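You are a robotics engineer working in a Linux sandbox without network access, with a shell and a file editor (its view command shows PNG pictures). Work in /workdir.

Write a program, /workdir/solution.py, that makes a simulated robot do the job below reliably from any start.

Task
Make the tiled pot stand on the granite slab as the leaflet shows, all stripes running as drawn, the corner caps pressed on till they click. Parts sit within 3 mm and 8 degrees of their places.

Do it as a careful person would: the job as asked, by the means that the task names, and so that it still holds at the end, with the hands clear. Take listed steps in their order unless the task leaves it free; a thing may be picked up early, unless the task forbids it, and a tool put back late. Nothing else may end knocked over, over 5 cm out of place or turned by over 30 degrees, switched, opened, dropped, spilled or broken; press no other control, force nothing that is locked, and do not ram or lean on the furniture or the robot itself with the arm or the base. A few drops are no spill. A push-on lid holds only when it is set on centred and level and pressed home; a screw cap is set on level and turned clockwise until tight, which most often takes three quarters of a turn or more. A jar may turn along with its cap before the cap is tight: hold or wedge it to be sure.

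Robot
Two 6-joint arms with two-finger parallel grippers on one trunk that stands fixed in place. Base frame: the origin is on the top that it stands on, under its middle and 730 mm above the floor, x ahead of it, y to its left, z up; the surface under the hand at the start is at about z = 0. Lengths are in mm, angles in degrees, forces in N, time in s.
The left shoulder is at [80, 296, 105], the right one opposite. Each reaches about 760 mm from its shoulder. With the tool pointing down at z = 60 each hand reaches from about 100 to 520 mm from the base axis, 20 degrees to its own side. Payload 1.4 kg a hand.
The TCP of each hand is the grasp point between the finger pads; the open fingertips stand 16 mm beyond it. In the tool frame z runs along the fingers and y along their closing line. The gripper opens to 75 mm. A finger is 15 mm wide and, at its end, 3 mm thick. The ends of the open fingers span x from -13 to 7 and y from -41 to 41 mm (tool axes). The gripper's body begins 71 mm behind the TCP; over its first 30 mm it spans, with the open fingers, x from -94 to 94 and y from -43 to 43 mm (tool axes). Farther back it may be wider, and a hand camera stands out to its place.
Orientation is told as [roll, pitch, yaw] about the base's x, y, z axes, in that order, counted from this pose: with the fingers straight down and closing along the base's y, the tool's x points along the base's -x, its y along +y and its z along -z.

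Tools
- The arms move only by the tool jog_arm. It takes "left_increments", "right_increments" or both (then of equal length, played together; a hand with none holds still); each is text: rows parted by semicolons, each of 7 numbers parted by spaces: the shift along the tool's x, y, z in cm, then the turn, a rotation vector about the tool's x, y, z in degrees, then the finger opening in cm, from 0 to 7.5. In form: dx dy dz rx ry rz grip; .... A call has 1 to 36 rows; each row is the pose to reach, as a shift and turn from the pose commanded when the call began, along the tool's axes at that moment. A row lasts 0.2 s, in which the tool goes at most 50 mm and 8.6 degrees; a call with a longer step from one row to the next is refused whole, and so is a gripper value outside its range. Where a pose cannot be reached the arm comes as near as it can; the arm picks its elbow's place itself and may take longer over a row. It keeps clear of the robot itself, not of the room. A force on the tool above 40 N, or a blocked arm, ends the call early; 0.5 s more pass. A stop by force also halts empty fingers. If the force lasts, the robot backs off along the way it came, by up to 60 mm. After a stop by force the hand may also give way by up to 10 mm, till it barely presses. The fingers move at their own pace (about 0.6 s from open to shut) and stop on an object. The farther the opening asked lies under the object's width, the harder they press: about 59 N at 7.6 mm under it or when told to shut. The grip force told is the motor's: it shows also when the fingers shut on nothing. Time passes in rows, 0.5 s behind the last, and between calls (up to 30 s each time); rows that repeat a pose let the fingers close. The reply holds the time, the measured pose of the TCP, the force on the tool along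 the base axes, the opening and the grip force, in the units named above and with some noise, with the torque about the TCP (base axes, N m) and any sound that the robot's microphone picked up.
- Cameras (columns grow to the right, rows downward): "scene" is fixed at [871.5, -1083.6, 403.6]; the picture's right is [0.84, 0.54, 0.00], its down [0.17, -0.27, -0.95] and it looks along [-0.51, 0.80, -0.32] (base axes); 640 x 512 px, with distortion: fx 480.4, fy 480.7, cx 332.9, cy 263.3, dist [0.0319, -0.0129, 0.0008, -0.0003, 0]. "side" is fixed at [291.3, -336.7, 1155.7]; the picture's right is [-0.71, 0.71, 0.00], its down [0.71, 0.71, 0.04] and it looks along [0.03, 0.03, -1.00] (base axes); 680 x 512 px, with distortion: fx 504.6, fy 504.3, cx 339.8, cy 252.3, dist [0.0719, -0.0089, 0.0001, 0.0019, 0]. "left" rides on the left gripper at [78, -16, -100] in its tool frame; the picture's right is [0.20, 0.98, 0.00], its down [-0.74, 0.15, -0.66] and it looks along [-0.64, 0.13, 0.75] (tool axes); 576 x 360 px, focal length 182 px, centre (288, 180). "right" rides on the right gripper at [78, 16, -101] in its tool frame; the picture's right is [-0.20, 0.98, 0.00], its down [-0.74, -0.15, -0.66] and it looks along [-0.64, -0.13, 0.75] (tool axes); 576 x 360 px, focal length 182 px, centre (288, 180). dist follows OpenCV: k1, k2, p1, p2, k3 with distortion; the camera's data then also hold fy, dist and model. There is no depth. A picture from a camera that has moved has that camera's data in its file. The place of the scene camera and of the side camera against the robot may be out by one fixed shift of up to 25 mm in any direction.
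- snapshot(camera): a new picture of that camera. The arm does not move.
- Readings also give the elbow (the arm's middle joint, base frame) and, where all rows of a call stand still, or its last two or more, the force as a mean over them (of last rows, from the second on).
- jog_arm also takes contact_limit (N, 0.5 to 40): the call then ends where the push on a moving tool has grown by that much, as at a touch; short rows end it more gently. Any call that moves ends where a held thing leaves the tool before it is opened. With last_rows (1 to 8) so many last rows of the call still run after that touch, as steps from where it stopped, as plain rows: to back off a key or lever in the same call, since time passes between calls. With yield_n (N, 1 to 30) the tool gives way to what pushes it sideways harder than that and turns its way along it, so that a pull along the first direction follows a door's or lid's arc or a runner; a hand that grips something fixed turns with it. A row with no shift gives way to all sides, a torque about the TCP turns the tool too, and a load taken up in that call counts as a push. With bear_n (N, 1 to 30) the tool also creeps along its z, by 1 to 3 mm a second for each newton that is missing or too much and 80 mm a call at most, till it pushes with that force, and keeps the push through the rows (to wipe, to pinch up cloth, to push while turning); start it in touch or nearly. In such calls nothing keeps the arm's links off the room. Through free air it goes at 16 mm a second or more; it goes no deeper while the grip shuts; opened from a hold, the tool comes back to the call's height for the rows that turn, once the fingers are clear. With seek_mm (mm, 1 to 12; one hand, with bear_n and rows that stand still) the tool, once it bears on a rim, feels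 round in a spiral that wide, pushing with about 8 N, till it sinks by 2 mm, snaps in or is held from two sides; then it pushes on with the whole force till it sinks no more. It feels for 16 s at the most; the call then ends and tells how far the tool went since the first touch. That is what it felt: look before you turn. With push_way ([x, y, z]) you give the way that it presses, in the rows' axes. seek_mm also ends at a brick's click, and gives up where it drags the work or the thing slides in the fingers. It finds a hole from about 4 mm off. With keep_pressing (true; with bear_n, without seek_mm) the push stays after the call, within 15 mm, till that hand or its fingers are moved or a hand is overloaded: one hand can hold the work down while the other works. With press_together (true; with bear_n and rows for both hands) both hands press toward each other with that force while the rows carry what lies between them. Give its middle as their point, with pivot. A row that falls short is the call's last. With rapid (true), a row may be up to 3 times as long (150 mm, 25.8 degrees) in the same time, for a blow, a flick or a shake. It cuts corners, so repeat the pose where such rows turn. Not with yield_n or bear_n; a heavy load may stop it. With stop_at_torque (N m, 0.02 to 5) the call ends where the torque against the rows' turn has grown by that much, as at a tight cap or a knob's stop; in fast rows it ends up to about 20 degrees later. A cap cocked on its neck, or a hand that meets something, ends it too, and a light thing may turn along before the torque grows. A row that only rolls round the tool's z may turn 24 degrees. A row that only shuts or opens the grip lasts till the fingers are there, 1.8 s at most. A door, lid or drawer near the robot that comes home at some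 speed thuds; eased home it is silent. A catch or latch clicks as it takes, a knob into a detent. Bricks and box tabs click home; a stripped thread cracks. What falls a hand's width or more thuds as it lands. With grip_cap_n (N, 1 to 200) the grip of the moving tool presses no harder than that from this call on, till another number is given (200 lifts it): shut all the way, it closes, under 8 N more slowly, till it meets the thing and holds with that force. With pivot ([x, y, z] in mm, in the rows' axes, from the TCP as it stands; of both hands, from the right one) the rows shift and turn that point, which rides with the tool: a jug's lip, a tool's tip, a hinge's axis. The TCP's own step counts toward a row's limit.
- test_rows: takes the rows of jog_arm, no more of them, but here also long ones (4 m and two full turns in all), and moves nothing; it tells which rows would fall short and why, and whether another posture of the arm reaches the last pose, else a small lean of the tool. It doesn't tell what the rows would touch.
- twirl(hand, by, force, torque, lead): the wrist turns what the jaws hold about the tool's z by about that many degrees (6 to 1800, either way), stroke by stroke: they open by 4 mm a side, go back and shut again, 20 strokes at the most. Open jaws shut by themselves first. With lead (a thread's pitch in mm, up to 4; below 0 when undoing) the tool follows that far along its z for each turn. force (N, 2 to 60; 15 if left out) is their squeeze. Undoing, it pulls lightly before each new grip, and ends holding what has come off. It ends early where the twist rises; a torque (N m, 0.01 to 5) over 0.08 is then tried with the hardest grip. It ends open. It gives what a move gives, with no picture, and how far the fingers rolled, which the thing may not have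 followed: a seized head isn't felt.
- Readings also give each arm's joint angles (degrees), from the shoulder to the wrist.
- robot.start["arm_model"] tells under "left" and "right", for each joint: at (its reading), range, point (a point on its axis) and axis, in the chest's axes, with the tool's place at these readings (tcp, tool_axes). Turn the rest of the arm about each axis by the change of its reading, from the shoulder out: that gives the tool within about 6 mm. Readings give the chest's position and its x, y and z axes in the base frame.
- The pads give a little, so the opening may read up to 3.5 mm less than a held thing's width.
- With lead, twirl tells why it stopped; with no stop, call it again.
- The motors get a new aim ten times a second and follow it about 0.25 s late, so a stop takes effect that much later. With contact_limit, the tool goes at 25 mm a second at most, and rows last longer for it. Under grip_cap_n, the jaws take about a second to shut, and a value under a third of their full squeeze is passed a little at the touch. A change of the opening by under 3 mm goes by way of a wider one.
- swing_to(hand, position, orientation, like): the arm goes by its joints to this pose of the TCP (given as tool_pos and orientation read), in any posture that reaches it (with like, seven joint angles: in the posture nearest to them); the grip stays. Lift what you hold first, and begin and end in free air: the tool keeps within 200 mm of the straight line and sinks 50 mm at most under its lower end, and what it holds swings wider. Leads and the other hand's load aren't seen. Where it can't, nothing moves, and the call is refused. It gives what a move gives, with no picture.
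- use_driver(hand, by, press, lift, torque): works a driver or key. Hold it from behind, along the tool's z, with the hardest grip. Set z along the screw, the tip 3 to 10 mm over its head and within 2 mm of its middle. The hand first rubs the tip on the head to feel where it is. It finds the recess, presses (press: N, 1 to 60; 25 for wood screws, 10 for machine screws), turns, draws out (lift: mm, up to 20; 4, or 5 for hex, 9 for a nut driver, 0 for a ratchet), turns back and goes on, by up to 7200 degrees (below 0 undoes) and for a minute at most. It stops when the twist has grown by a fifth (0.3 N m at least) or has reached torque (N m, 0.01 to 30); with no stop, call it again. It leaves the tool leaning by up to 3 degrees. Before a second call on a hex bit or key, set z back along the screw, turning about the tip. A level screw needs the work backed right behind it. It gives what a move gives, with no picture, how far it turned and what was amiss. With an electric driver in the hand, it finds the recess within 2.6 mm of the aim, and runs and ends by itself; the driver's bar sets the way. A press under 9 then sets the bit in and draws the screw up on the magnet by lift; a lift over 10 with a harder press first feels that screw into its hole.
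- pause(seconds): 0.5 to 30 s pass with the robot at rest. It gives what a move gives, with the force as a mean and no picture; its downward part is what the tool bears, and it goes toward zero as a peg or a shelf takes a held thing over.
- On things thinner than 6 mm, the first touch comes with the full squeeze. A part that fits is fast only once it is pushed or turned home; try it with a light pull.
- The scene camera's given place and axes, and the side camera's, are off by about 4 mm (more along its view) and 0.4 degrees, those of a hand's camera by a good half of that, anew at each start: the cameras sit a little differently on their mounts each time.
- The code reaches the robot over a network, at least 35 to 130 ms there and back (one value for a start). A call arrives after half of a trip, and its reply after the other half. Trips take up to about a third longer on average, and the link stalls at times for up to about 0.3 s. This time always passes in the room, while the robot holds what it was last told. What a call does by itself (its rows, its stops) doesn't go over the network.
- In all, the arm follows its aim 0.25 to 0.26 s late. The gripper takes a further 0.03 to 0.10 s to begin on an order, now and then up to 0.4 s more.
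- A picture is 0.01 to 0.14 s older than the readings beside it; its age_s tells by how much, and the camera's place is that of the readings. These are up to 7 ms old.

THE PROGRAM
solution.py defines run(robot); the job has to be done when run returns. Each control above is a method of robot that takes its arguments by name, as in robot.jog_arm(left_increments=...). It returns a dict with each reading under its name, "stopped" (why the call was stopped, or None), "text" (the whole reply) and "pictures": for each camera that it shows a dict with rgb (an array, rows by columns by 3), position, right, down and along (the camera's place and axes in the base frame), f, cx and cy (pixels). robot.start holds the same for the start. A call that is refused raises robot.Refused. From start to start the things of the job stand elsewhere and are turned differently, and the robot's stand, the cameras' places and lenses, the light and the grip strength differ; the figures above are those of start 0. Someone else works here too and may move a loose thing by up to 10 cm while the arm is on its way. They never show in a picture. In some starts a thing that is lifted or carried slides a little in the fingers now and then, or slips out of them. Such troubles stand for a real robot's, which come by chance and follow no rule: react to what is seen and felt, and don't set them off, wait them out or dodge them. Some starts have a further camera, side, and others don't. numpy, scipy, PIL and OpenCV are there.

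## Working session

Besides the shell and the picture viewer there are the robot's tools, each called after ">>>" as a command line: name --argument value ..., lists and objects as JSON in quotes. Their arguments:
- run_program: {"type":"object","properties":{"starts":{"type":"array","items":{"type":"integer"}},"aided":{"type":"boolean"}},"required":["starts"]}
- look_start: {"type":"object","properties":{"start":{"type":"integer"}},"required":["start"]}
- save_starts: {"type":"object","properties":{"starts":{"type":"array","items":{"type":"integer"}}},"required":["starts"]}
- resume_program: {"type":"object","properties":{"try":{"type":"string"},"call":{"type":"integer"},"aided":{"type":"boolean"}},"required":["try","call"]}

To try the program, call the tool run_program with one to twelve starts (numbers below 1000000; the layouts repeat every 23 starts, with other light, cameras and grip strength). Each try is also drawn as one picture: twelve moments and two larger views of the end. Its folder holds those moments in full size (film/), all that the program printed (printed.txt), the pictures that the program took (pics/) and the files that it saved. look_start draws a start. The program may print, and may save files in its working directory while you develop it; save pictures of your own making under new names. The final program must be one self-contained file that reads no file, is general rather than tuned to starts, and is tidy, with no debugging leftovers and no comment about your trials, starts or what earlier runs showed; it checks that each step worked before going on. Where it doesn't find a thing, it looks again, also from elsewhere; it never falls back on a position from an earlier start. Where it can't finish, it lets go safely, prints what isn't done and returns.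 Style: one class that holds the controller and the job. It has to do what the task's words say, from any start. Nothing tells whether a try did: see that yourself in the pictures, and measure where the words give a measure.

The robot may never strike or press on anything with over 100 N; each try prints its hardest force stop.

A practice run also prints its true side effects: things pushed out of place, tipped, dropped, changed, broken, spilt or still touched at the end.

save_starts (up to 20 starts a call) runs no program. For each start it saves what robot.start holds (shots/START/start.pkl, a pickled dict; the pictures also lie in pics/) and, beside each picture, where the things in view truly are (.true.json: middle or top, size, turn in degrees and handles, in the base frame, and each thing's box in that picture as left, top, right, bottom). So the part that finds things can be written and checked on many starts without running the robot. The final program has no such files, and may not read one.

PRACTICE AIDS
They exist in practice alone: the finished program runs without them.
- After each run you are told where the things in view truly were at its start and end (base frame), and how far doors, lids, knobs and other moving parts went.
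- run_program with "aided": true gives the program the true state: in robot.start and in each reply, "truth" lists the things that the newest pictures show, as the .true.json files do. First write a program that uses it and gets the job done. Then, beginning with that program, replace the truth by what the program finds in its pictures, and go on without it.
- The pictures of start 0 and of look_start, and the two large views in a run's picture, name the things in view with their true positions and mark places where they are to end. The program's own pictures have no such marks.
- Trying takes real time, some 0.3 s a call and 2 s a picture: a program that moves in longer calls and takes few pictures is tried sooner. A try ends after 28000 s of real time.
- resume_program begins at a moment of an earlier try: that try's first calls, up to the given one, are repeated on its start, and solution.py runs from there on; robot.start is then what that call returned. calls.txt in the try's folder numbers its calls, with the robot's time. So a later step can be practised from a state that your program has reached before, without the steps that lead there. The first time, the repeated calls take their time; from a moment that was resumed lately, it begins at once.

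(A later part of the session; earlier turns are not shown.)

```bash
cd /workdir/dev; cat src/b_vision.py
```

```text
def hand_mask(mount, opening):
    """1 where the camera sees past its own gripper."""
    mask = np.zeros(PICTURE, np.uint8)
    mask[3:-3, 3:-3] = 1
    fingers = project(carry(inverse(mount), finger_corners(opening)))
    for finger in fingers:
        for section in range(len(FINGER) - 1):
            fill_hull(mask, finger[section:section + 2].reshape(-1, 2), 0)
    body = [(x, y, z) for x in (-92, 12) for y in (-45, 45) for z in (-62, -100)]
    fill_hull(mask, project(carry(inverse(mount), np.array(body, float))), 0)
    return cv2.erode(mask, np.ones((5, 5), np.uint8))


def finger_edges(opening):
    """The fingers' outline as their own camera sees it, in the tool frame."""
    edges = []
    for sign, finger in zip((1, -1), finger_corners(opening)):
        for start, end, dark in ((finger[0, 3], finger[1, 3], (0, -sign, 0)),
                                 (finger[1, 3], finger[2, 3], (0, -sign, 0)),
                                 (finger[0, 2], finger[0, 3], (0, 0, -1)),
                                 (finger[0, 2], finger[0, 0], (0, sign, 0)),
                                 (finger[0, 0], finger[1, 0], (0, sign, 0))):
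            trim = 0.2 * (end - start)
            edges.append(straight_edge(start + trim, end - trim, dark, spacing=2))
    return np.vstack(edges)


def quarters(eye):
    """The four quarter turns, each with the eye as it is seen from the turned frame."""
    return [(turn, turn[:3, :3].T @ eye) for turn in spin(2, np.arange(4) * 90.0)]


def slab_edges(eye, ribs=True):
    """The slab's rim and the sides of its ribs as they show to an eye in its frame."""
    edges = []
    for turn, (_, ahead, above) in quarters(eye):
        y, z = ((SLAB_HALF, SLAB_BOTTOM + BEVEL / 2) if ahead > SLAB_HALF
                else (SLAB_HALF - BEVEL, SLAB_TOP))
        lines = [straight_edge((-94, y, z), (94, y, z), (0, 1, 0), LIGHT, 5)]
        for rib, cell in itertools.product((-1.5, -0.5, 0.5, 1.5), (-1, 0, 1)) if ribs else ():
            slant = (rib * PITCH - ahead) / (above - SLAB_TOP)
            y, z = np.add((rib * PITCH, SLAB_TOP), max(RIB, key=lambda at: at[0] + slant * at[1]))
            lines.append(straight_edge((cell * PITCH - 18, y, z), (cell * PITCH + 18, y, z),
                                       (0, -1, 0), LIGHT, 6))
        edges.append(moved_edges(turn, np.vstack(lines)))
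    return np.vstack(edges)


def part_edges(kind, eye, foot=True):
    """A part's outline and stripes as they show to an eye in its frame, with or without its foot."""
    if kind == "cap":
        radius, toward = HALF[kind][0], np.arctan2(eye[1], eye[0])
        half = np.linspace(-1.35, 1.35, 14)
        sides = [straight_edge(radius * way + (0, 0, 2), radius * way + (0, 0, THICKNESS - 2),
                               way, BRASS, 2)
                 for way in np.outer((1, -1), (-np.sin(toward), np.cos(toward), 0))]
        return np.vstack([round_edge((0, 0, THICKNESS), radius, toward + np.pi + half, 1, BRASS),
                          round_edge((0, 0, THICKNESS), radius + BEVEL, toward + half, 1, ANY),
                          round_edge((0, 0, 0), radius, toward + half, 1, BRASS), *sides])
    edges, bands, top = [], BANDS.get(kind, ()), THICKNESS - BEVEL / 2
    for index, (turn, (_, ahead, _)) in enumerate(quarters(eye)):
        along, out = HALF[kind][::-1] if index % 2 else HALF[kind]
        side = (ahead - out) * THICKNESS * FOCUS / length(eye) ** 2       # its breadth in pixels
        lines = [straight_edge((2 - along, out, z), (along - 2, out, z), (0, 1, 0), ANY,
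                               1.5 if along < 10 else 4)
                 for z, shows in ((top, not 0 < side < 2.5), (0, foot and side > 0)) if shows]
        for (limit, inner), (_, outer) in zip(bands, bands[1:]):
            if abs(inner - outer) > 0.25 and (kind == "centre" or index % 2 == 0):
                half = (limit if kind == "centre" else along) - 2
                lines.append(straight_edge((-half, limit, THICKNESS), (half, limit, THICKNESS),
                                           (0, np.sign(inner - outer), 0), LIGHT, 4))
        if kind == "strip" and index % 2 == 0:
            lines.append(round_edge((DOWEL, 0, top), HOLE_RADIUS, np.arange(18) * np.pi / 9, -1, ANY))
        edges += [moved_edges(turn, line) for line in lines]
    return np.vstack(edges)


def unhidden(eye, edges, parts):
    """Which edge samples none of these parts hides or crowds."""
    seen = np.ones(len(edges), bool)
    for part in parts:
        seen &= ~hidden(eye, edges[:, :3], part.pose, half_size(part.kind) + 1)
    return seen


def top_view(view, height, scale, span):
    """The picture laid out on a level plane round the camera.

    Returns the image, where it is valid, and the plane's point at its first pixel.
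    """
    corner = view.camera[:2, 3] - span
    steps = np.arange(0, 2 * span, scale)
    x, y = np.meshgrid(corner[0] + steps, corner[1] + steps)
    pixels = project(carry(inverse(view.camera), np.stack([x, y, 0 * x + height], axis=-1)))
    return sample(view.image, pixels), sample(view.clear, pixels) > 0.99, corner


def best_matches(image, patterns, floor, spacing, most):
    """Peaks of the correlation with any (pattern, mask), as (score, column, row, index)."""
    size = len(patterns[0][0])
    scores = np.nan_to_num([cv2.matchTemplate(image, pattern, cv2.TM_CCOEFF_NORMED, mask=mask)
                            for pattern, mask in patterns], posinf=0, neginf=0)
    score = scores.max(axis=0)
    peaks = (score >= cv2.dilate(score, np.ones((spacing, spacing), np.uint8))) & (score > floor)
    found = [(score[row, column], column + size / 2 - 0.5, row + size / 2 - 0.5,
              scores[:, row, column].argmax()) for row, column in zip(*np.nonzero(peaks))]
    return sorted(found, reverse=True)[:most]


def turned_grid(half, scale, yaw):
    """x and y, in a turned frame, of the pixels of a square pattern."""
    steps = np.arange(-half, half + 0.01, scale, dtype=np.float32)
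    x, y = np.meshgrid(steps, steps)
    cosine, sine = np.float32(np.cos(np.radians(yaw))), np.float32(np.sin(np.radians(yaw)))
    return x * cosine + y * sine, y * cosine - x * sine


def fit_slab(view, guess, placed, spread, reaches=(5, 3, 2, 1.5)):
    """Refines the slab's pose by its own edges and those of the parts placed on it.

    The fit is sound if the edges meet the picture's in both directions, at the rim and inside.
    """
    eye = (inverse(guess) @ view.camera)[:3, 3]
    groups = [(None, slab_edges(eye))] + [
        (part, moved_edges(part.pose, part_edges(part.kind, carry(inverse(part.pose), eye[None])[0], False)))
        for part in placed if part.kind != "cap"]
    blockers = list(placed)
    if view.held is not None:
        blockers.append(Record(kind=view.held.kind, pose=inverse(guess) @ view.tool @ view.held.pose))
    edges = np.vstack([edges[unhidden(eye, edges, [part for part in blockers if part is not owner])]
                       for owner, edges in groups])
    fit = fit_pose(view, inverse(view.camera) @ guess, edges, spread, reaches)
    fit.sound = fit.count > 50
    if fit.sound:
        group = 2 * (np.abs(fit.edges[:, :2]).max(axis=1) > SLAB_HALF - 1) + (
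            np.abs(fit.edges[:, 3]) > 0.7)
        fit.groups = [(int(np.sum(group == k)), round(float(fit.met[group == k].mean()), 2)) for k in range(4) if np.any(group == k)]  #dbg
        fit.sound = all(fit.met[group == k].mean() > 0.5 for k in range(4) if np.sum(group == k) > 9)
    return fit


def find_slab(view, placed=(), yaws=np.arange(0, 90, 7.5), least=120):
    """Finds the slab anywhere in a picture, from a rough place of the camera."""
    scale = 5.0
    top, valid, corner = top_view(view, SLAB_TOP, scale, 620)
    grey = top.mean(axis=2)
    grey[~valid] = np.median(grey[valid])
    patterns = []
    for yaw in yaws:
        x, y = turned_grid(150, scale, yaw)
        points = np.stack([x, y, 0 * x + SLAB_TOP + 1], axis=-1)
        bright = np.maximum(np.abs(x), np.abs(y)) < SLAB_HALF
        for part in placed:
            if part.kind == "strip":
                bright &= box_distance(points, part.pose, half_size("strip")) > 0
        patterns.append((np.float32(bright), None))
    fits, spread = [], (30, 30, 25, 4, 4, 10)
    for _, column, row, index in best_matches(grey, patterns, 0.4, 15, 3):
        guess = flat(*(corner + scale * np.array([column, row])), yaws[index])
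        pose = inverse(view.camera) @ guess
        rim = fit_pose(view, pose, slab_edges(inverse(pose)[:3, 3], ribs=False), spread,
                       (14, 10, 6, 4))
        fits += [fit_slab(view, start, placed, spread, (8, 6, 4, 3, 2, 1.5))
                 for start in (guess, view.camera @ rim.pose)]
    fits = [fit for fit in fits if fit.count > least and fit.share > (0.65 if placed else 0.8)
            and lean(view.camera @ fit.pose) < 10]
    return max(fits, key=lambda fit: fit.count, default=None)


def find_leaflet(views, slab):
    """The leaflet's frame, from its bright foot of known width on the dark table."""
    scale, yaws = 5.0, np.arange(-70, 70.1, 2.0)
    x, y = np.meshgrid(np.arange(0, 1100, scale), np.arange(-850, 850, scale))
    ground = np.stack([x, y, 0 * x], axis=-1)
    weight = np.full(x.shape, 1e-3)
    total = 0.5 * weight
    for view in views:
        seen = carry(inverse(view.camera), ground)
        pixels = project(seen)
        near = (sample(view.clear, pixels) > 0.99) * (300 / length(seen)) ** 4
        shade = sample(view.image, pixels).mean(axis=2) / view.table
        total += near * np.clip(2 * (shade - 1.25), 0, 1)
        weight += near
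    bright = np.float32(total / weight)
    bright[box_distance(ground, slab, np.full(3, SLAB_HALF + 10)) <= 0] = 0
    scores = []
    for yaw in yaws:
        depth, side = turned_grid(340, scale, yaw)
        side = np.abs(side) - LEAFLET_HALF
        areas = ((1, (side < 0) & (depth > 0) & (depth < 35)),
                 (-1, (side < 60) & (depth < 0) & (depth > -35)),
                 (-0.4, (side > 0) & (side < 40) & (depth > 0) & (depth < 25)),
                 (-0.6, (side > 20) & (side < 100) & (depth > 0) & (depth < 120)))
        kernel = sum(sign * area / area.sum() for sign, area in areas)
        scores.append(cv2.filter2D(bright, -1, np.float32(kernel)))
    far = np.maximum(length(ground - slab[:3, 3]) - 350, 0)
    scores = (np.array(scores) - far / 1500) * (x > 250)
    index, row, column = np.unravel_index(scores.argmax(), scores.shape)
    debug("leaflet", x[row, column], y[row, column], yaws[index], float(scores.max()), float((scores * (np.hypot(x - x[row, column], y - y[row, column]) > 150)).max()))  #dbg
    return flat(x[row, column], y[row, column], yaws[index]) if scores.max() > 0.3 else None


@lru_cache(None)
def appearance(kind, yaw, scale, blur):
    """A part on the table as seen from above, with each pixel's distance outside it."""
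    half = np.ceil((1.2 * max(HALF[kind]) + 7) / scale) * scale
    x, y = np.abs(turned_grid(half, scale / 2, yaw))
    out = (np.hypot(x, y) - HALF[kind][0] if kind == "cap"
           else np.maximum(x - HALF[kind][0], y - HALF[kind][1]))
    image = np.float32(out < 0)
    if kind in BANDS:
        limits, shades = np.transpose(BANDS[kind] + ((np.inf, TABLE_SHADE),))
        across = np.where((out > 0) | (kind == "centre"), np.maximum(x, y), y)
        image = np.float32(shades[np.searchsorted(limits, across)])
    return cv2.GaussianBlur(image, (0, 0), 2 * blur / scale)[::2, ::2].copy(), out[::2, ::2]


def stand_out(view, kind, colours):
    """The colour feature in which a kind of part differs most from the table."""
    red, green, blue = np.moveaxis(colours / view.tint / view.table, -1, 0)
    if kind == "cap":
        return np.float32(np.clip((red + green) / 2 - 1.4 * blue, 0, 0.6))
    if kind == "strip":
        return np.float32(np.clip((red - green) / (red + green + 0.3) - 0.01, 0, 0.11))
    return np.float32(np.minimum((red + green + blue) / 3, 5))


def resemblance(view, kind, pose, strict=False):
    """How well the picture shows a part of this kind at a pose in the camera's frame, 0 to 1.

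    A strict judgement wants nearly all of the part in view, and in its usual colour.
    """
    whole = 0.85 if strict else 0.4
    blur = round(max(1, 1.1 * length(pose[:3, 3]) / FOCUS))
    pattern, out = appearance(kind, 0, 1.5, blur)
    steps = 1.5 * (np.arange(len(out)) - len(out) // 2)
    x, y = np.meshgrid(steps, steps)
    upper, lower = (project(carry(pose, np.stack([x, y, 0 * x + z], axis=-1)))
                    for z in (THICKNESS, 0))
    colours, clear = sample(view.image, upper), sample(view.clear, upper) > 0.99
    inside, ring = clear & (out < -2), clear & (out > 3) & (out < 9)
    if inside.sum() < whole * np.sum(out < -2) or not ring.any():
        return 0.0
    value = stand_out(view, kind, colours)
    red, green, blue = colours[inside].mean(axis=0) / view.tint / view.table
    view.colour = (float((red - blue) / (red + blue)), float(green))  #dbg
    low, high, dark, bright = COLOURS[kind]
    if strict and not (low < (red - blue) / (red + blue + 1e-6) < high and dark < green < bright):
        return 0.0
    if kind in BANDS:
        shading = np.linalg.qr(np.c_[x[inside], y[inside], np.ones(inside.sum())])[0]
        seen, drawn = (one[inside] - shading @ (one[inside] @ shading) for one in (value, pattern))
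        return seen @ drawn / (length(seen) * length(drawn) + 1e-9)
    limit = max(np.median(value[inside]) / 2, 0.2 if kind == "cap" else 0.015)
    beside = np.minimum(value, stand_out(view, kind, sample(view.image, lower))) < limit
    ends = [beside[ring & (sign * x > HALF[kind][0])] for sign in (1, -1)]
    free = min(np.mean(zone) if len(zone) else 1 - whole / 2 for zone in [beside[ring]] + ends)
    return np.mean(value[inside] > limit) * min(1, 0.3 + free)


def match_holes(view, pose):
    """A strip's pose in the camera's frame, moved so that its holes meet the picture's; or None."""
    along = np.arange(-86.0, 87)
    lines = np.stack(np.broadcast_arrays(along[:, None], (0, 6, -6), THICKNESS), axis=-1)
    pixels = project(carry(pose, lines))
    middle, *sides = np.moveaxis(sample(view.image, pixels), 1, 0)
    contrast = np.min([length(middle - side) / (length(side) + 5) for side in sides], axis=0)
    contrast *= (sample(view.clear, pixels) > 0.99).all(axis=1)
    contrast = np.minimum(contrast, 0.4)
    plain, holes = np.convolve(contrast, np.ones(7) / 7, "same"), {}
    for place in (DOWEL, -DOWEL):
        peak = np.argmax(plain * (np.abs(along - place) < 33))
        if plain[peak] > 0.14:
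            holes[place] = np.average(along, weights=contrast ** 2 * (np.abs(along - along[peak]) < 7))
    if not holes:
        return None
    top = pose @ shift(x=np.mean([seen - place for place, seen in holes.items()]), z=THICKNESS)
    if len(holes) == 2:
        top[:3, 3] *= 2 * DOWEL / (holes[DOWEL] - holes[-DOWEL])
    return top @ shift(z=-THICKNESS)


def fit_part(view, kind, guess, spread, reaches=(5, 3, 2, 1.5), others=(), strict=False,
             pivot=np.eye(4)):
    """Refines a part's world pose; the result tells how well the picture bears it out.

    spread counts along and about the axes of the pivot, a pose in the part's frame.
    """
    edges = part_edges(kind, (inverse(guess) @ view.camera)[:3, 3], foot=guess[2, 3] < 8)
    edges = edges[unhidden(view.camera[:3, 3], moved_edges(guess, edges), others)]
    edges, prior = moved_edges(inverse(pivot), edges), inverse(view.camera) @ guess @ pivot
    start, holed = prior, True
    if kind == "strip":
        start = fit_pose(view, prior, edges, np.multiply(spread, (0.01, 1, 0.01, 0.01, 0.01, 1)),
                         reaches).pose
        matched = match_holes(view, start @ inverse(pivot))
        holed = matched is not None
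        start, reaches = matched @ pivot if holed else start, (4, 3, 2, 1.5)
    fit = fit_pose(view, prior, edges, spread, reaches, start)
    pose = fit.pose @ inverse(pivot)
    return Record(kind=kind, pose=view.camera @ pose, share=fit.share, count=fit.count,
                  likeness=holed * resemblance(view, kind, pose, strict),
                  sharpness=FOCUS / length(pose[:3, 3]))


def find_parts(view, span, stray=None):
    """The parts that lie on the table within span of the camera.

    With stray, the parts of that kind that lie any way up on or against the slab instead.
    """
    found, height = [], SLAB_TOP + RIDGE if stray else 0.0
    spread = (6, 6, 8, 6, 6, 6) if stray else (6, 6, 1.5, 0.3, 0.3, 6)
    for kinds, scale, step in ((TILES, 2.5, 10), (("cap",), 2.5, 180), (("strip",), 3.5, 4)):
        if stray and stray not in kinds:
            continue
        top, valid, corner = top_view(view, height + THICKNESS, scale, span)
        image = stand_out(view, kinds[0], top)
        image[~valid] = kinds is TILES
        image += 0.01 * np.random.default_rng(0).standard_normal(image.shape, np.float32)
        choices = [(kind, yaw) for kind in ([stray] if stray else kinds)
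                   for yaw in range(0, 90 if kind == "centre" else 180, step)]
        border = 12 if "strip" in kinds else 0 if stray in TILES else None
        patterns = [(pattern, None if border is None else np.float32(out < border))
                    for kind, yaw in choices for pattern, out in [appearance(kind, yaw, scale, 2)]]
        for _, column, row, index in best_matches(image, patterns, 0.5, int(25 / scale), 30):
            kind, yaw = choices[index]
            guess = flat(*(corner + scale * np.array([column, row])), yaw, height)
            if kind in ("grey", "cream") and not stray:
                trials = [(kind, guess @ spin(2, turn)) for kind in TILES[1:] for turn in (0, 90)]
                kind, guess = max(trials, key=lambda trial: resemblance(
                    view, trial[0], inverse(view.camera) @ trial[1], strict=True))
            part = fit_part(view, kind, guess, spread, (6, 4, 2.5, 1.5)[not stray:], strict=not stray)
            part.colour = getattr(view, "colour", None)  #dbg
            if part.likeness > 0.72 and part.share > 0.45:
                found.append(part)
    return found


def along_ray(view, pose, height):
    """The pose, moved to this height along the ray on which the view shows it."""
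    ray = (pose @ shift(z=THICKNESS / 2) - view.camera)[:3, 3]
    return shift(*ray * (height - pose[2, 3]) / ray[2]) @ pose


def sharpness(arm, postures, points):
    """Pixels to the mm with which each posture's camera would show each point."""
    cameras = tool_pose(arm, postures) @ arm.mount
    seen = carry(inverse(cameras), points)
    distance = length(seen)
    rise = np.maximum(cameras[:, 2, 3:] - points[:, 2], 0) / distance
    clear = sample(hand_mask(arm.mount, arm.opening), project(seen)) > 0.99
    return clear * FOCUS * np.sqrt(rise) / distance
```

```bash
cd /workdir/dev; cat src/d_motion.py src/f_plan.py
```

```text
# ---------------------------------------------------------------------------- the job
class PotStandBuilder:
    """Sees through the hand cameras, steers both arms by their joints and does the job."""

    def __init__(self, robot):
        self.robot = robot
        self.arms = [Record(name=name, side=side, finger_mount=camera_mount(side), grip=OPEN,
                            lag=np.array([FRICTION, FRICTION]), held=None, sights=[], rest=FOLDED,
                            shunned=np.inf, unsure=True)
                     for name, side in SIDES.items()]
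        self.clicks = 0                           # caps that have snapped on and stayed on
        self.lost = None                          # where a part last left the fingers
        self.read(robot.start)
        for arm in self.arms:
            set_model(arm, MODEL)
            arm.command = arm.q.copy()
        self.slab = self.leaflet = None
        self.slab_places, self.misfit = [], 0.0
        self.lookouts = lookout_postures()
        self.parts, self.placed = [], []          # loose in the world's frame, in the slab's
        self.slots = [Record(kind=kind, pose=spin(2, turn) @ flat(*place, SLAB_TOP), failures=0)
                      for kind, place in QUARTER.items()
                      for turn in range(0, 1 if kind == "centre" else 360, 90)]
        x, y = np.meshgrid(np.arange(-120.0, 860, 30), np.arange(-990.0, 991, 30))
        self.ground = np.c_[x.ravel(), y.ravel(), np.full(x.size, THICKNESS)]
        self.seen, self.interest = np.zeros(len(self.ground)), np.ones(len(self.ground))
        self.active, self.failed_picks = self.arms[0], []

    # ------------------------------------------------------------------------ moving
    def other(self, arm):
        return self.arms[arm is self.arms[0]]

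    def read(self, reply):
        for arm in self.arms:
            tool = shift(*reply[arm.name + "_tool_pos"])
            tool[:3, :3] = Rotation.from_euler(
                "xyz", reply[arm.name + "_orientation"], degrees=True).as_matrix()
            arm.q = solve_joints(arm.side, inverse(shoulder(arm.side)) @ tool @ spin(1, 180))
            arm.angles = list(reply[arm.name + "_joint angles"])
            arm.opening = reply[arm.name + "_gripper_width"]
            arm.force = np.array(reply[arm.name + "_ft_force"])
            if arm.held is not None and arm.opening < width(arm.held.kind) - 4.5:
                debug("LOST", arm.held.kind, arm.opening, tool[:3, 3])  #dbg
                self.lost, arm.held = tool_pose(arm, arm.q) @ arm.held.pose, None
        heard = str(reply.get("heard"))
        self.clicks += heard.count("snap") - heard.count("pop")
        if reply.get("heard"): debug("heard", heard, self.clicks)  #dbg
        return reply

    def settle(self, arm):
        """Commands the present posture outright, so that the command is known exactly."""
        arm.command = arm.q.copy()
        tool = shoulder(arm.side) @ links(arm.side, arm.command)[3] @ spin(1, 180)
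        turn = Rotation.from_matrix(tool[:3, :3]).as_euler("xyz", degrees=True)
        with suppress(self.robot.Refused):
            reply = self.read(self.robot.swing_to(hand=arm.name, position=tool[:3, 3].tolist(),
                                                  orientation=turn.tolist(), like=arm.angles))
            arm.unsure = bool(reply["stopped"])

    def play(self, arm, postures, grips=None, **options):
        """Commands one posture a row; tells whether all rows were played without a stop."""
        grips = np.full(len(postures), arm.grip) if grips is None else np.array(grips)
        for first in range(0, len(postures), 36):
            batch = postures[first:first + 36]
            steps = to_vector(inverse(links(arm.side, arm.command)[3]) @ links(arm.side, batch)[3])
            rows = np.c_[steps[:, :3] / 10, steps[:, 3:], grips[first:first + 36] / 10]
            text = ";".join(" ".join(f"{value:.4f}" for value in row) for row in rows)
            try:
                reply = self.read(self.robot.jog_arm(**{arm.name + "_increments": text}, **options))
            except self.robot.Refused:
                return False
            if reply["stopped"] or options or any("out of reach" in key for key in reply):
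                debug("stopped", arm.name, reply["stopped"], [k + ":" + str(reply[k]) for k in reply if "reach" in k or "seek" in k])  #dbg
                arm.command, arm.unsure = arm.q.copy(), True
                return False
            arm.command = batch[-1].copy()
        return True

    def clearance(self, arm, q, grip=None, held=None, other_q=None):
        """How far an arm in these postures stays from table, leaflet, robot and itself."""
        centres, radii = arm_balls(arm, q)
        floor = (centres[..., 2] - radii).min(axis=-1)
        upper, hand = len(BALLS[0]), -len(BALLS[3])
        fold = (length(centres[..., hand:, None, :] - centres[..., None, :upper, :])
                - radii[hand:, None] - radii[:upper]).min(axis=(-1, -2)) - 16
        floor = np.where(fold > 0, floor, np.minimum(floor, fold))
        tips = finger_corners(arm.grip if grip is None else grip).reshape(-1, 3)
        if held is not None:
            tips = np.vstack([tips, carry(held.pose, outline(held.kind))])
        centres = np.concatenate([centres, carry(tool_pose(arm, q), tips)], axis=-2)
        radii = np.r_[radii, np.zeros(len(tips))]
        others, sizes = arm_balls(self.other(arm), self.other(arm).q if other_q is None else other_q)
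        others, sizes = np.vstack([others, TRUNK[:, :3]]), np.r_[sizes, TRUNK[:, 3]]
        outer = upper + 2
        gaps = length(centres[..., outer:, None, :] - others) - radii[outer:, None] - sizes
        room = np.minimum(floor, gaps.min(axis=(-1, -2)))
        if self.leaflet is not None:
            room = np.minimum(room, (leaflet_distance(centres, self.leaflet) - radii).min(axis=-1))
        return room

    def lowest(self, arm, q):
        """Height of the lowest point of the arm, the fingers and what they hold."""
        tips = finger_corners(arm.grip).reshape(-1, 3)
        if arm.held is not None:
            tips = np.vstack([tips, carry(arm.held.pose, outline(arm.held.kind))])
        centres, radii = arm_balls(arm, q)
        return np.minimum(carry(tool_pose(arm, q), tips)[..., 2].min(axis=-1),
                          (centres[..., 2] - radii + 8).min(axis=-1))

    def route(self, arm, goal, margin=20):
        """A free joint path to the goal, drawn in and raised as far as needed, or None."""
        ends = np.array([arm.command, goal])
        margin = min(margin, self.clearance(arm, ends, held=arm.held).min() - 2)
        floor = min(CARRY_HEIGHT - 8, self.lowest(arm, ends).min() - 2)
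        slack = min(0, joint_room(ends).min() - 0.5)
        ends = to_polar(ends)
        for radius, rise, upright in itertools.product((600, 340, 270, 205), (0, 35, 80), (0, 1)):
            via = ends.copy()
            via[:, 1] = np.minimum(via[:, 1], radius)
            if upright:
                via[:, 2:5] = to_polar(FOLDED)[2:5] - (50, 0, 0)
            via[:, 2] += rise
            path = from_polar(between([ends[0], *via, ends[1]], 24))
            if (joint_room(path).min() > slack and self.lowest(arm, path).min() >= floor
                    and self.clearance(arm, path, held=arm.held).min() >= margin):
                return path
        return None

    def follow(self, arm, path):
        """Runs along a joint path; tells whether the arm got to its end."""
        played = self.play(arm, paced(arm.side, path, 36, 7.5))
        miss = to_vector(inverse(tool_pose(arm, arm.q)) @ tool_pose(arm, arm.command))
        if not played or length(miss[:3]) > 20 or length(miss[3:]) > 4:
            debug("follow short", arm.q - path[-1])  #dbg
            arm.unsure = True
            return False
        return True

    def travel(self, arm, goal, margin=20):
        """Moves through free air to a posture; tells whether the arm got there."""
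        self.rise(arm, CARRY_HEIGHT - 6, 8)
        if arm.unsure:
            self.settle(arm)
        path = self.route(arm, goal, margin)
        if path is None: debug("no route", arm.name, arm.command, goal)  #dbg
        return path is not None and self.follow(arm, path)

    def lags(self, arm, way):
        """How far the joints trail their commands while they slide in these ways (+1, -1, 0)."""
        return way * arm.lag[(way < 0).astype(int), np.arange(6)]

    def line(self, arm, start, move, step):
        """Postures that carry the tool along a line, as far as its joints allow, led by their lag."""
        parts = np.linspace(0, 1, int(length(move) / step) + 2)
        path = joints_for(arm, np.array([shift(*part * np.array(move)) @ start for part in parts]))
        path = path[np.cumprod(joint_room(path) > -1.5, dtype=bool)]
        if len(path) < 2:
            return np.zeros((0, 6))
        slope = np.gradient(path, length(move) * parts[1], axis=0)
        path += self.lags(arm, np.sign(slope) * (np.abs(slope) > 0.015))
        return np.clip(path, JOINT_MIN - 1, JOINT_MAX + 1)

    def rise(self, arm, height=CARRY_HEIGHT, slack=1):
        """Lifts straight up till the lowest point of hand and load is at that height."""
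        lift = height - self.lowest(arm, arm.q)
        if lift > slack:
            path = self.line(arm, tool_pose(arm, arm.q), (0, 0, lift), 2.5)
            self.play(arm, np.vstack([arm.q, path[:3], path[4:-1:4], path[-1:]]))

    def descend(self, arm, pose, height, push=0.0):
        """Comes down on a pose with every joint sliding a known way, so that its lag is known.

        The run-up lies height above the pose; the command ends push below it.
        """
        if arm.unsure:
            self.rise(arm)
            self.settle(arm)
        heights = np.r_[np.linspace(height, 0, int(height / 3) + 2), -push]
        path = joints_for(arm, np.array([shift(z=z) @ pose for z in heights]))
        if joint_room(path).min() < -1.5:
            return False
        way = np.where(path[-2] < path[0] - 0.1, -1, 1)
        lag, run_up = self.lags(arm, way), way * np.clip(1.0 - np.abs(path[-2] - path[0]), 0.3, 1)
        tool = tool_pose(arm, arm.q)
        lift = pose[2, 3] + height - tool[2, 3]
        rows = np.vstack([arm.command, *self.line(arm, tool, (0, 0, lift), 5)[:99 * (lift > 3)]])
        lead = paced(arm.side, between([rows[-1], path[0] - run_up - lag]), 12, 5)
        rows = np.vstack([rows[1:], lead, path[0] - run_up + lag, path[0] - run_up / 2 + lag,
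                          path + lag])
        if not self.play(arm, rows):
            return False
        debug("descend", way * (path[-2] - arm.q), arm.lag[(way < 0).astype(int), np.arange(6)], arm.force)  #dbg
        if not push and arm.force[2] < 3.5:
            back = (way < 0).astype(int), np.arange(6)
            arm.lag[back] = np.clip(arm.lag[back] + 0.6 * way * (path[-2] - arm.q), -0.3, 1.3)
        return True

    def set_grip(self, arm, opening, ease=False):
        """Moves the fingers; with ease, the arm first eases off whatever it presses on."""
        grips = [arm.grip] * 2 * ease + [opening] * 2
        arm.grip = opening
        self.play(arm, np.array([arm.q if ease else arm.command] * len(grips)), grips)

    # ------------------------------------------------------------------------ planning
    def elbow_room(self, arm, q, grip, ignore=None):
        """How far fingers and gripper stay from the slab and the loose parts."""
        tools = tool_pose(arm, q)
        centres, radii = arm_balls(arm, q)
        points = np.concatenate([carry(tools, finger_skin(grip)), centres], axis=-2)
        radii = np.r_[np.zeros(points.shape[-2] - len(radii)), radii + 3]
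        gaps = [box_distance(points, part.pose, half_size(part.kind))
                for part in self.parts if part is not ignore]
        if ignore is None or ignore.pose[2, 3] < 5:
            gaps.append(self.slab_gap(points))
        else:                                          # the part lies on the slab
            gaps += [box_distance(points, part.pose, half_size(part.kind)) + 2
                     for part in self.on_slab() if not overlap(part, ignore) or part.kind != ignore.kind]
        return (np.min(gaps + [points[..., 2] + 20], axis=0) - radii).min(axis=-1)

    def strain(self, arm, tools, lift=34):
        """Postures for tool poses, and how awkward each is to reach and to lift from."""
        q = joints_for(arm, tools)
        lifted = joints_for(arm, shift(z=lift) @ tools)
        room = np.minimum(joint_room(q), joint_room(lifted))
        stretch = length(tools[..., :2, 3] - arm.base[:2, 3]) / 450
        return q, np.where(room > 2, 8 / np.maximum(room, 2) + stretch ** 2, np.inf)

    def grudge(self, arm, tools):
        """A cost on tool poses near those at which the arm has failed."""
        return sum(25 * (length(to_vector(inverse(tool) @ tools) / (25, 25, 25, 9, 9, 25)) < 1)
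                   for tried, tool in self.failed_picks if tried is arm)

    def pick_costs(self, arm, part):
        """What each of the part's grasps costs where it lies; infinite where it is barred."""
        poses, costs = grasps(part.kind)
        q, strain = self.strain(arm, part.pose @ poses)
        costs, able = costs + strain, np.isfinite(strain)
        if able.any():
            grip = width(part.kind) + 7
            room = self.clearance(arm, q[able], grip, other_q=self.other(arm).rest)
            near = self.elbow_room(arm, q[able], grip, part)
            costs[able] += np.where((room > 2) & (near > 1),
                                    20 / np.maximum(room, 2) + 6 / np.maximum(near, 1), np.inf)
        return costs

    def slot_costs(self, arm, kind, poses):
        """For each grasp the cost of its best free slot, with that slot and the part's turn."""
        slots = [slot for slot in self.slots if slot.kind == kind]
        turns = symmetries(kind)
        places = np.array([slot.pose @ turns for slot in slots]).reshape(-1, 4, 4)
        q, costs = self.strain(arm, self.slab @ places[:, None] @ poses)
        costs += 1.5 * np.repeat([slot.failures for slot in slots], len(turns))[:, None]
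        costs[:, (-poses[:, 2, 2] < np.cos(np.radians(35))) | (np.abs(poses[:, 0, 3]) > 45)] = np.inf
        if kind == "grey":
            costs += 2 * np.abs(poses[:, 1, 1])      # the fingers have more room along the stripes
        able = np.isfinite(costs)
        if able.any():
            room = self.clearance(arm, q[able], width(kind), other_q=self.other(arm).rest)
            costs[able] += np.where(room > 8, 40 / np.maximum(room, 8), np.inf)
        best = costs.argmin(axis=0)
        return costs.min(axis=0), [(slots[index // len(turns)], places[index]) for index in best]

    def free_spot(self, arm, kind, grasp):
        """The best free place on the table to set a part down for the next grasp, or None."""
        middle = self.ground[(self.seen > 0.3) & (self.ground[:, 0] > 100)] * (1, 1, 0)
        yaws = np.arange(0, 360, 30)
        spots = np.array([flat(x, y, yaw) for x, y, _ in middle for yaw in yaws])
        q, costs = self.strain(arm, spots @ grasp)
        spots, q, costs = (one[np.isfinite(costs)] for one in (spots, q, costs))
        gap = self.table_room(kind, spots)
        spots, q, costs = (one[gap > 12] for one in (spots, q, costs + 60 / np.maximum(gap, 12)))
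        onward = 30 + length(spots[:, :3, 3] - self.slab[:3, 3]) / 30
        poses, own = grasps(kind)
        for taker in self.arms:
            ending = own + self.slot_costs(taker, kind, poses)[0]
            chosen = np.argsort(ending)[:54 if kind == "cap" else 12]
            for index in chosen[np.isfinite(ending[chosen])]:
                onward = np.minimum(onward, ending[index] + self.strain(taker, spots @ poses[index])[1])
        for index in np.argsort(costs + onward)[:200]:
            if (self.clearance(arm, q[index], width(kind), other_q=self.other(arm).rest) > 5
                    and self.elbow_room(arm, q[index], width(kind) + 14) > 3):
                return spots[index], costs[index] + onward[index]
        return None, np.inf

    def table_room(self, kind, spots, ignore=None):
        """How far a part at these spots would lie from everything else."""
        points = carry(spots, outline(kind) + (0, 0, THICKNESS / 2))
        gaps = [box_distance(points, part.pose, half_size(part.kind))
                for part in self.parts if part is not ignore]
        gaps += [length(points[..., :2] - foot) - 120 for foot in np.unique(TRUNK[:, :2], axis=0)]
        gaps += [self.slab_gap(points) - 5, leaflet_distance(points, self.leaflet) - 30]
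        return np.minimum(np.min(gaps, axis=(0, -1)), 40)

    def choose_pick(self, kind):
        """The best (arm, part, grasp): straight to a slot if it can be, else by the table."""
        poses, options = grasps(kind)[0], []
        for arm in self.arms:
            ending = self.slot_costs(arm, kind, poses)[0]
            for part in self.loose(kind):
                costs = self.pick_costs(arm, part) + (arm is not self.active)
                costs += np.where(np.isfinite(ending), ending, 50) + self.grudge(arm, part.pose @ poses)
                costs -= 100 * (part.pose[2, 3] > 5)   # one that lies on the slab is in the way
                options += [(costs[index], arm, part, poses[index], np.isfinite(ending[index]))
                            for index in np.argsort(costs)[:4] if np.isfinite(costs[index])]
        for cost, arm, part, grasp, direct in sorted(options, key=lambda option: option[0])[:10]:
            if direct or self.free_spot(arm, kind, grasp)[0] is not None:
                debug("choose", kind, arm.name, part.pose[:2, 3], "tilt", float(180 - lean(grasp)), float(cost))  #dbg
                return arm, part, grasp
        return None

    def poke_costs(self, arm, part, move=(0, 0, 0)):
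        """What each way of setting the shut fingertips on a part and sliding them costs."""
        poses, costs = pokes()
        for tools in (part.pose @ poses, shift(*move) @ part.pose @ poses):
            q, strain = self.strain(arm, tools, lift=18)
            costs = costs + strain / 2
            able = np.isfinite(costs)
            if able.any():
                room = self.clearance(arm, q[able], 0, other_q=self.other(arm).rest)
                room = np.minimum(room, self.elbow_room(arm, q[able], 0, part) + 8)
                costs[able] += np.where(room > 1, 10 / np.maximum(room, 1), np.inf)
        return costs + self.grudge(arm, part.pose @ poses)

    def choose_drag(self, kind):
        """The best (arm, part, poke, move) to pull a part that lies too far off into reach."""
        options = []
        for arm, part in itertools.product(self.arms, self.loose(kind)):
            inward = (arm.base - part.pose)[:2, 3]
            if not 480 < length(inward) < 800:
                continue
            moves = []
            for turn, way in itertools.product(range(-45, 46, 15), (50, 90, 130, 170)):
                move = np.r_[way * spin(2, turn)[:2, :2] @ inward / length(inward), 0]
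                spots = np.array([shift(*k * move) @ part.pose for k in np.linspace(0.2, 1, 9)])
                room = self.table_room(kind, spots, part)
                moves.append((max(length(inward - move[:2]) - 540, 0) / 10 + way / 60
                              + 40 / max(room[-1], 1) + max(4 - room.min(), 0), move))
            for cost, move in sorted(moves, key=lambda pair: pair[0])[:4]:
                costs = self.poke_costs(arm, part, move) + cost
                options.append((costs.min(), arm, part, pokes()[0][costs.argmin()], move))
        best = min(options, key=lambda option: option[0], default=(np.inf,))
        return best[1:] if np.isfinite(best[0]) else None
```

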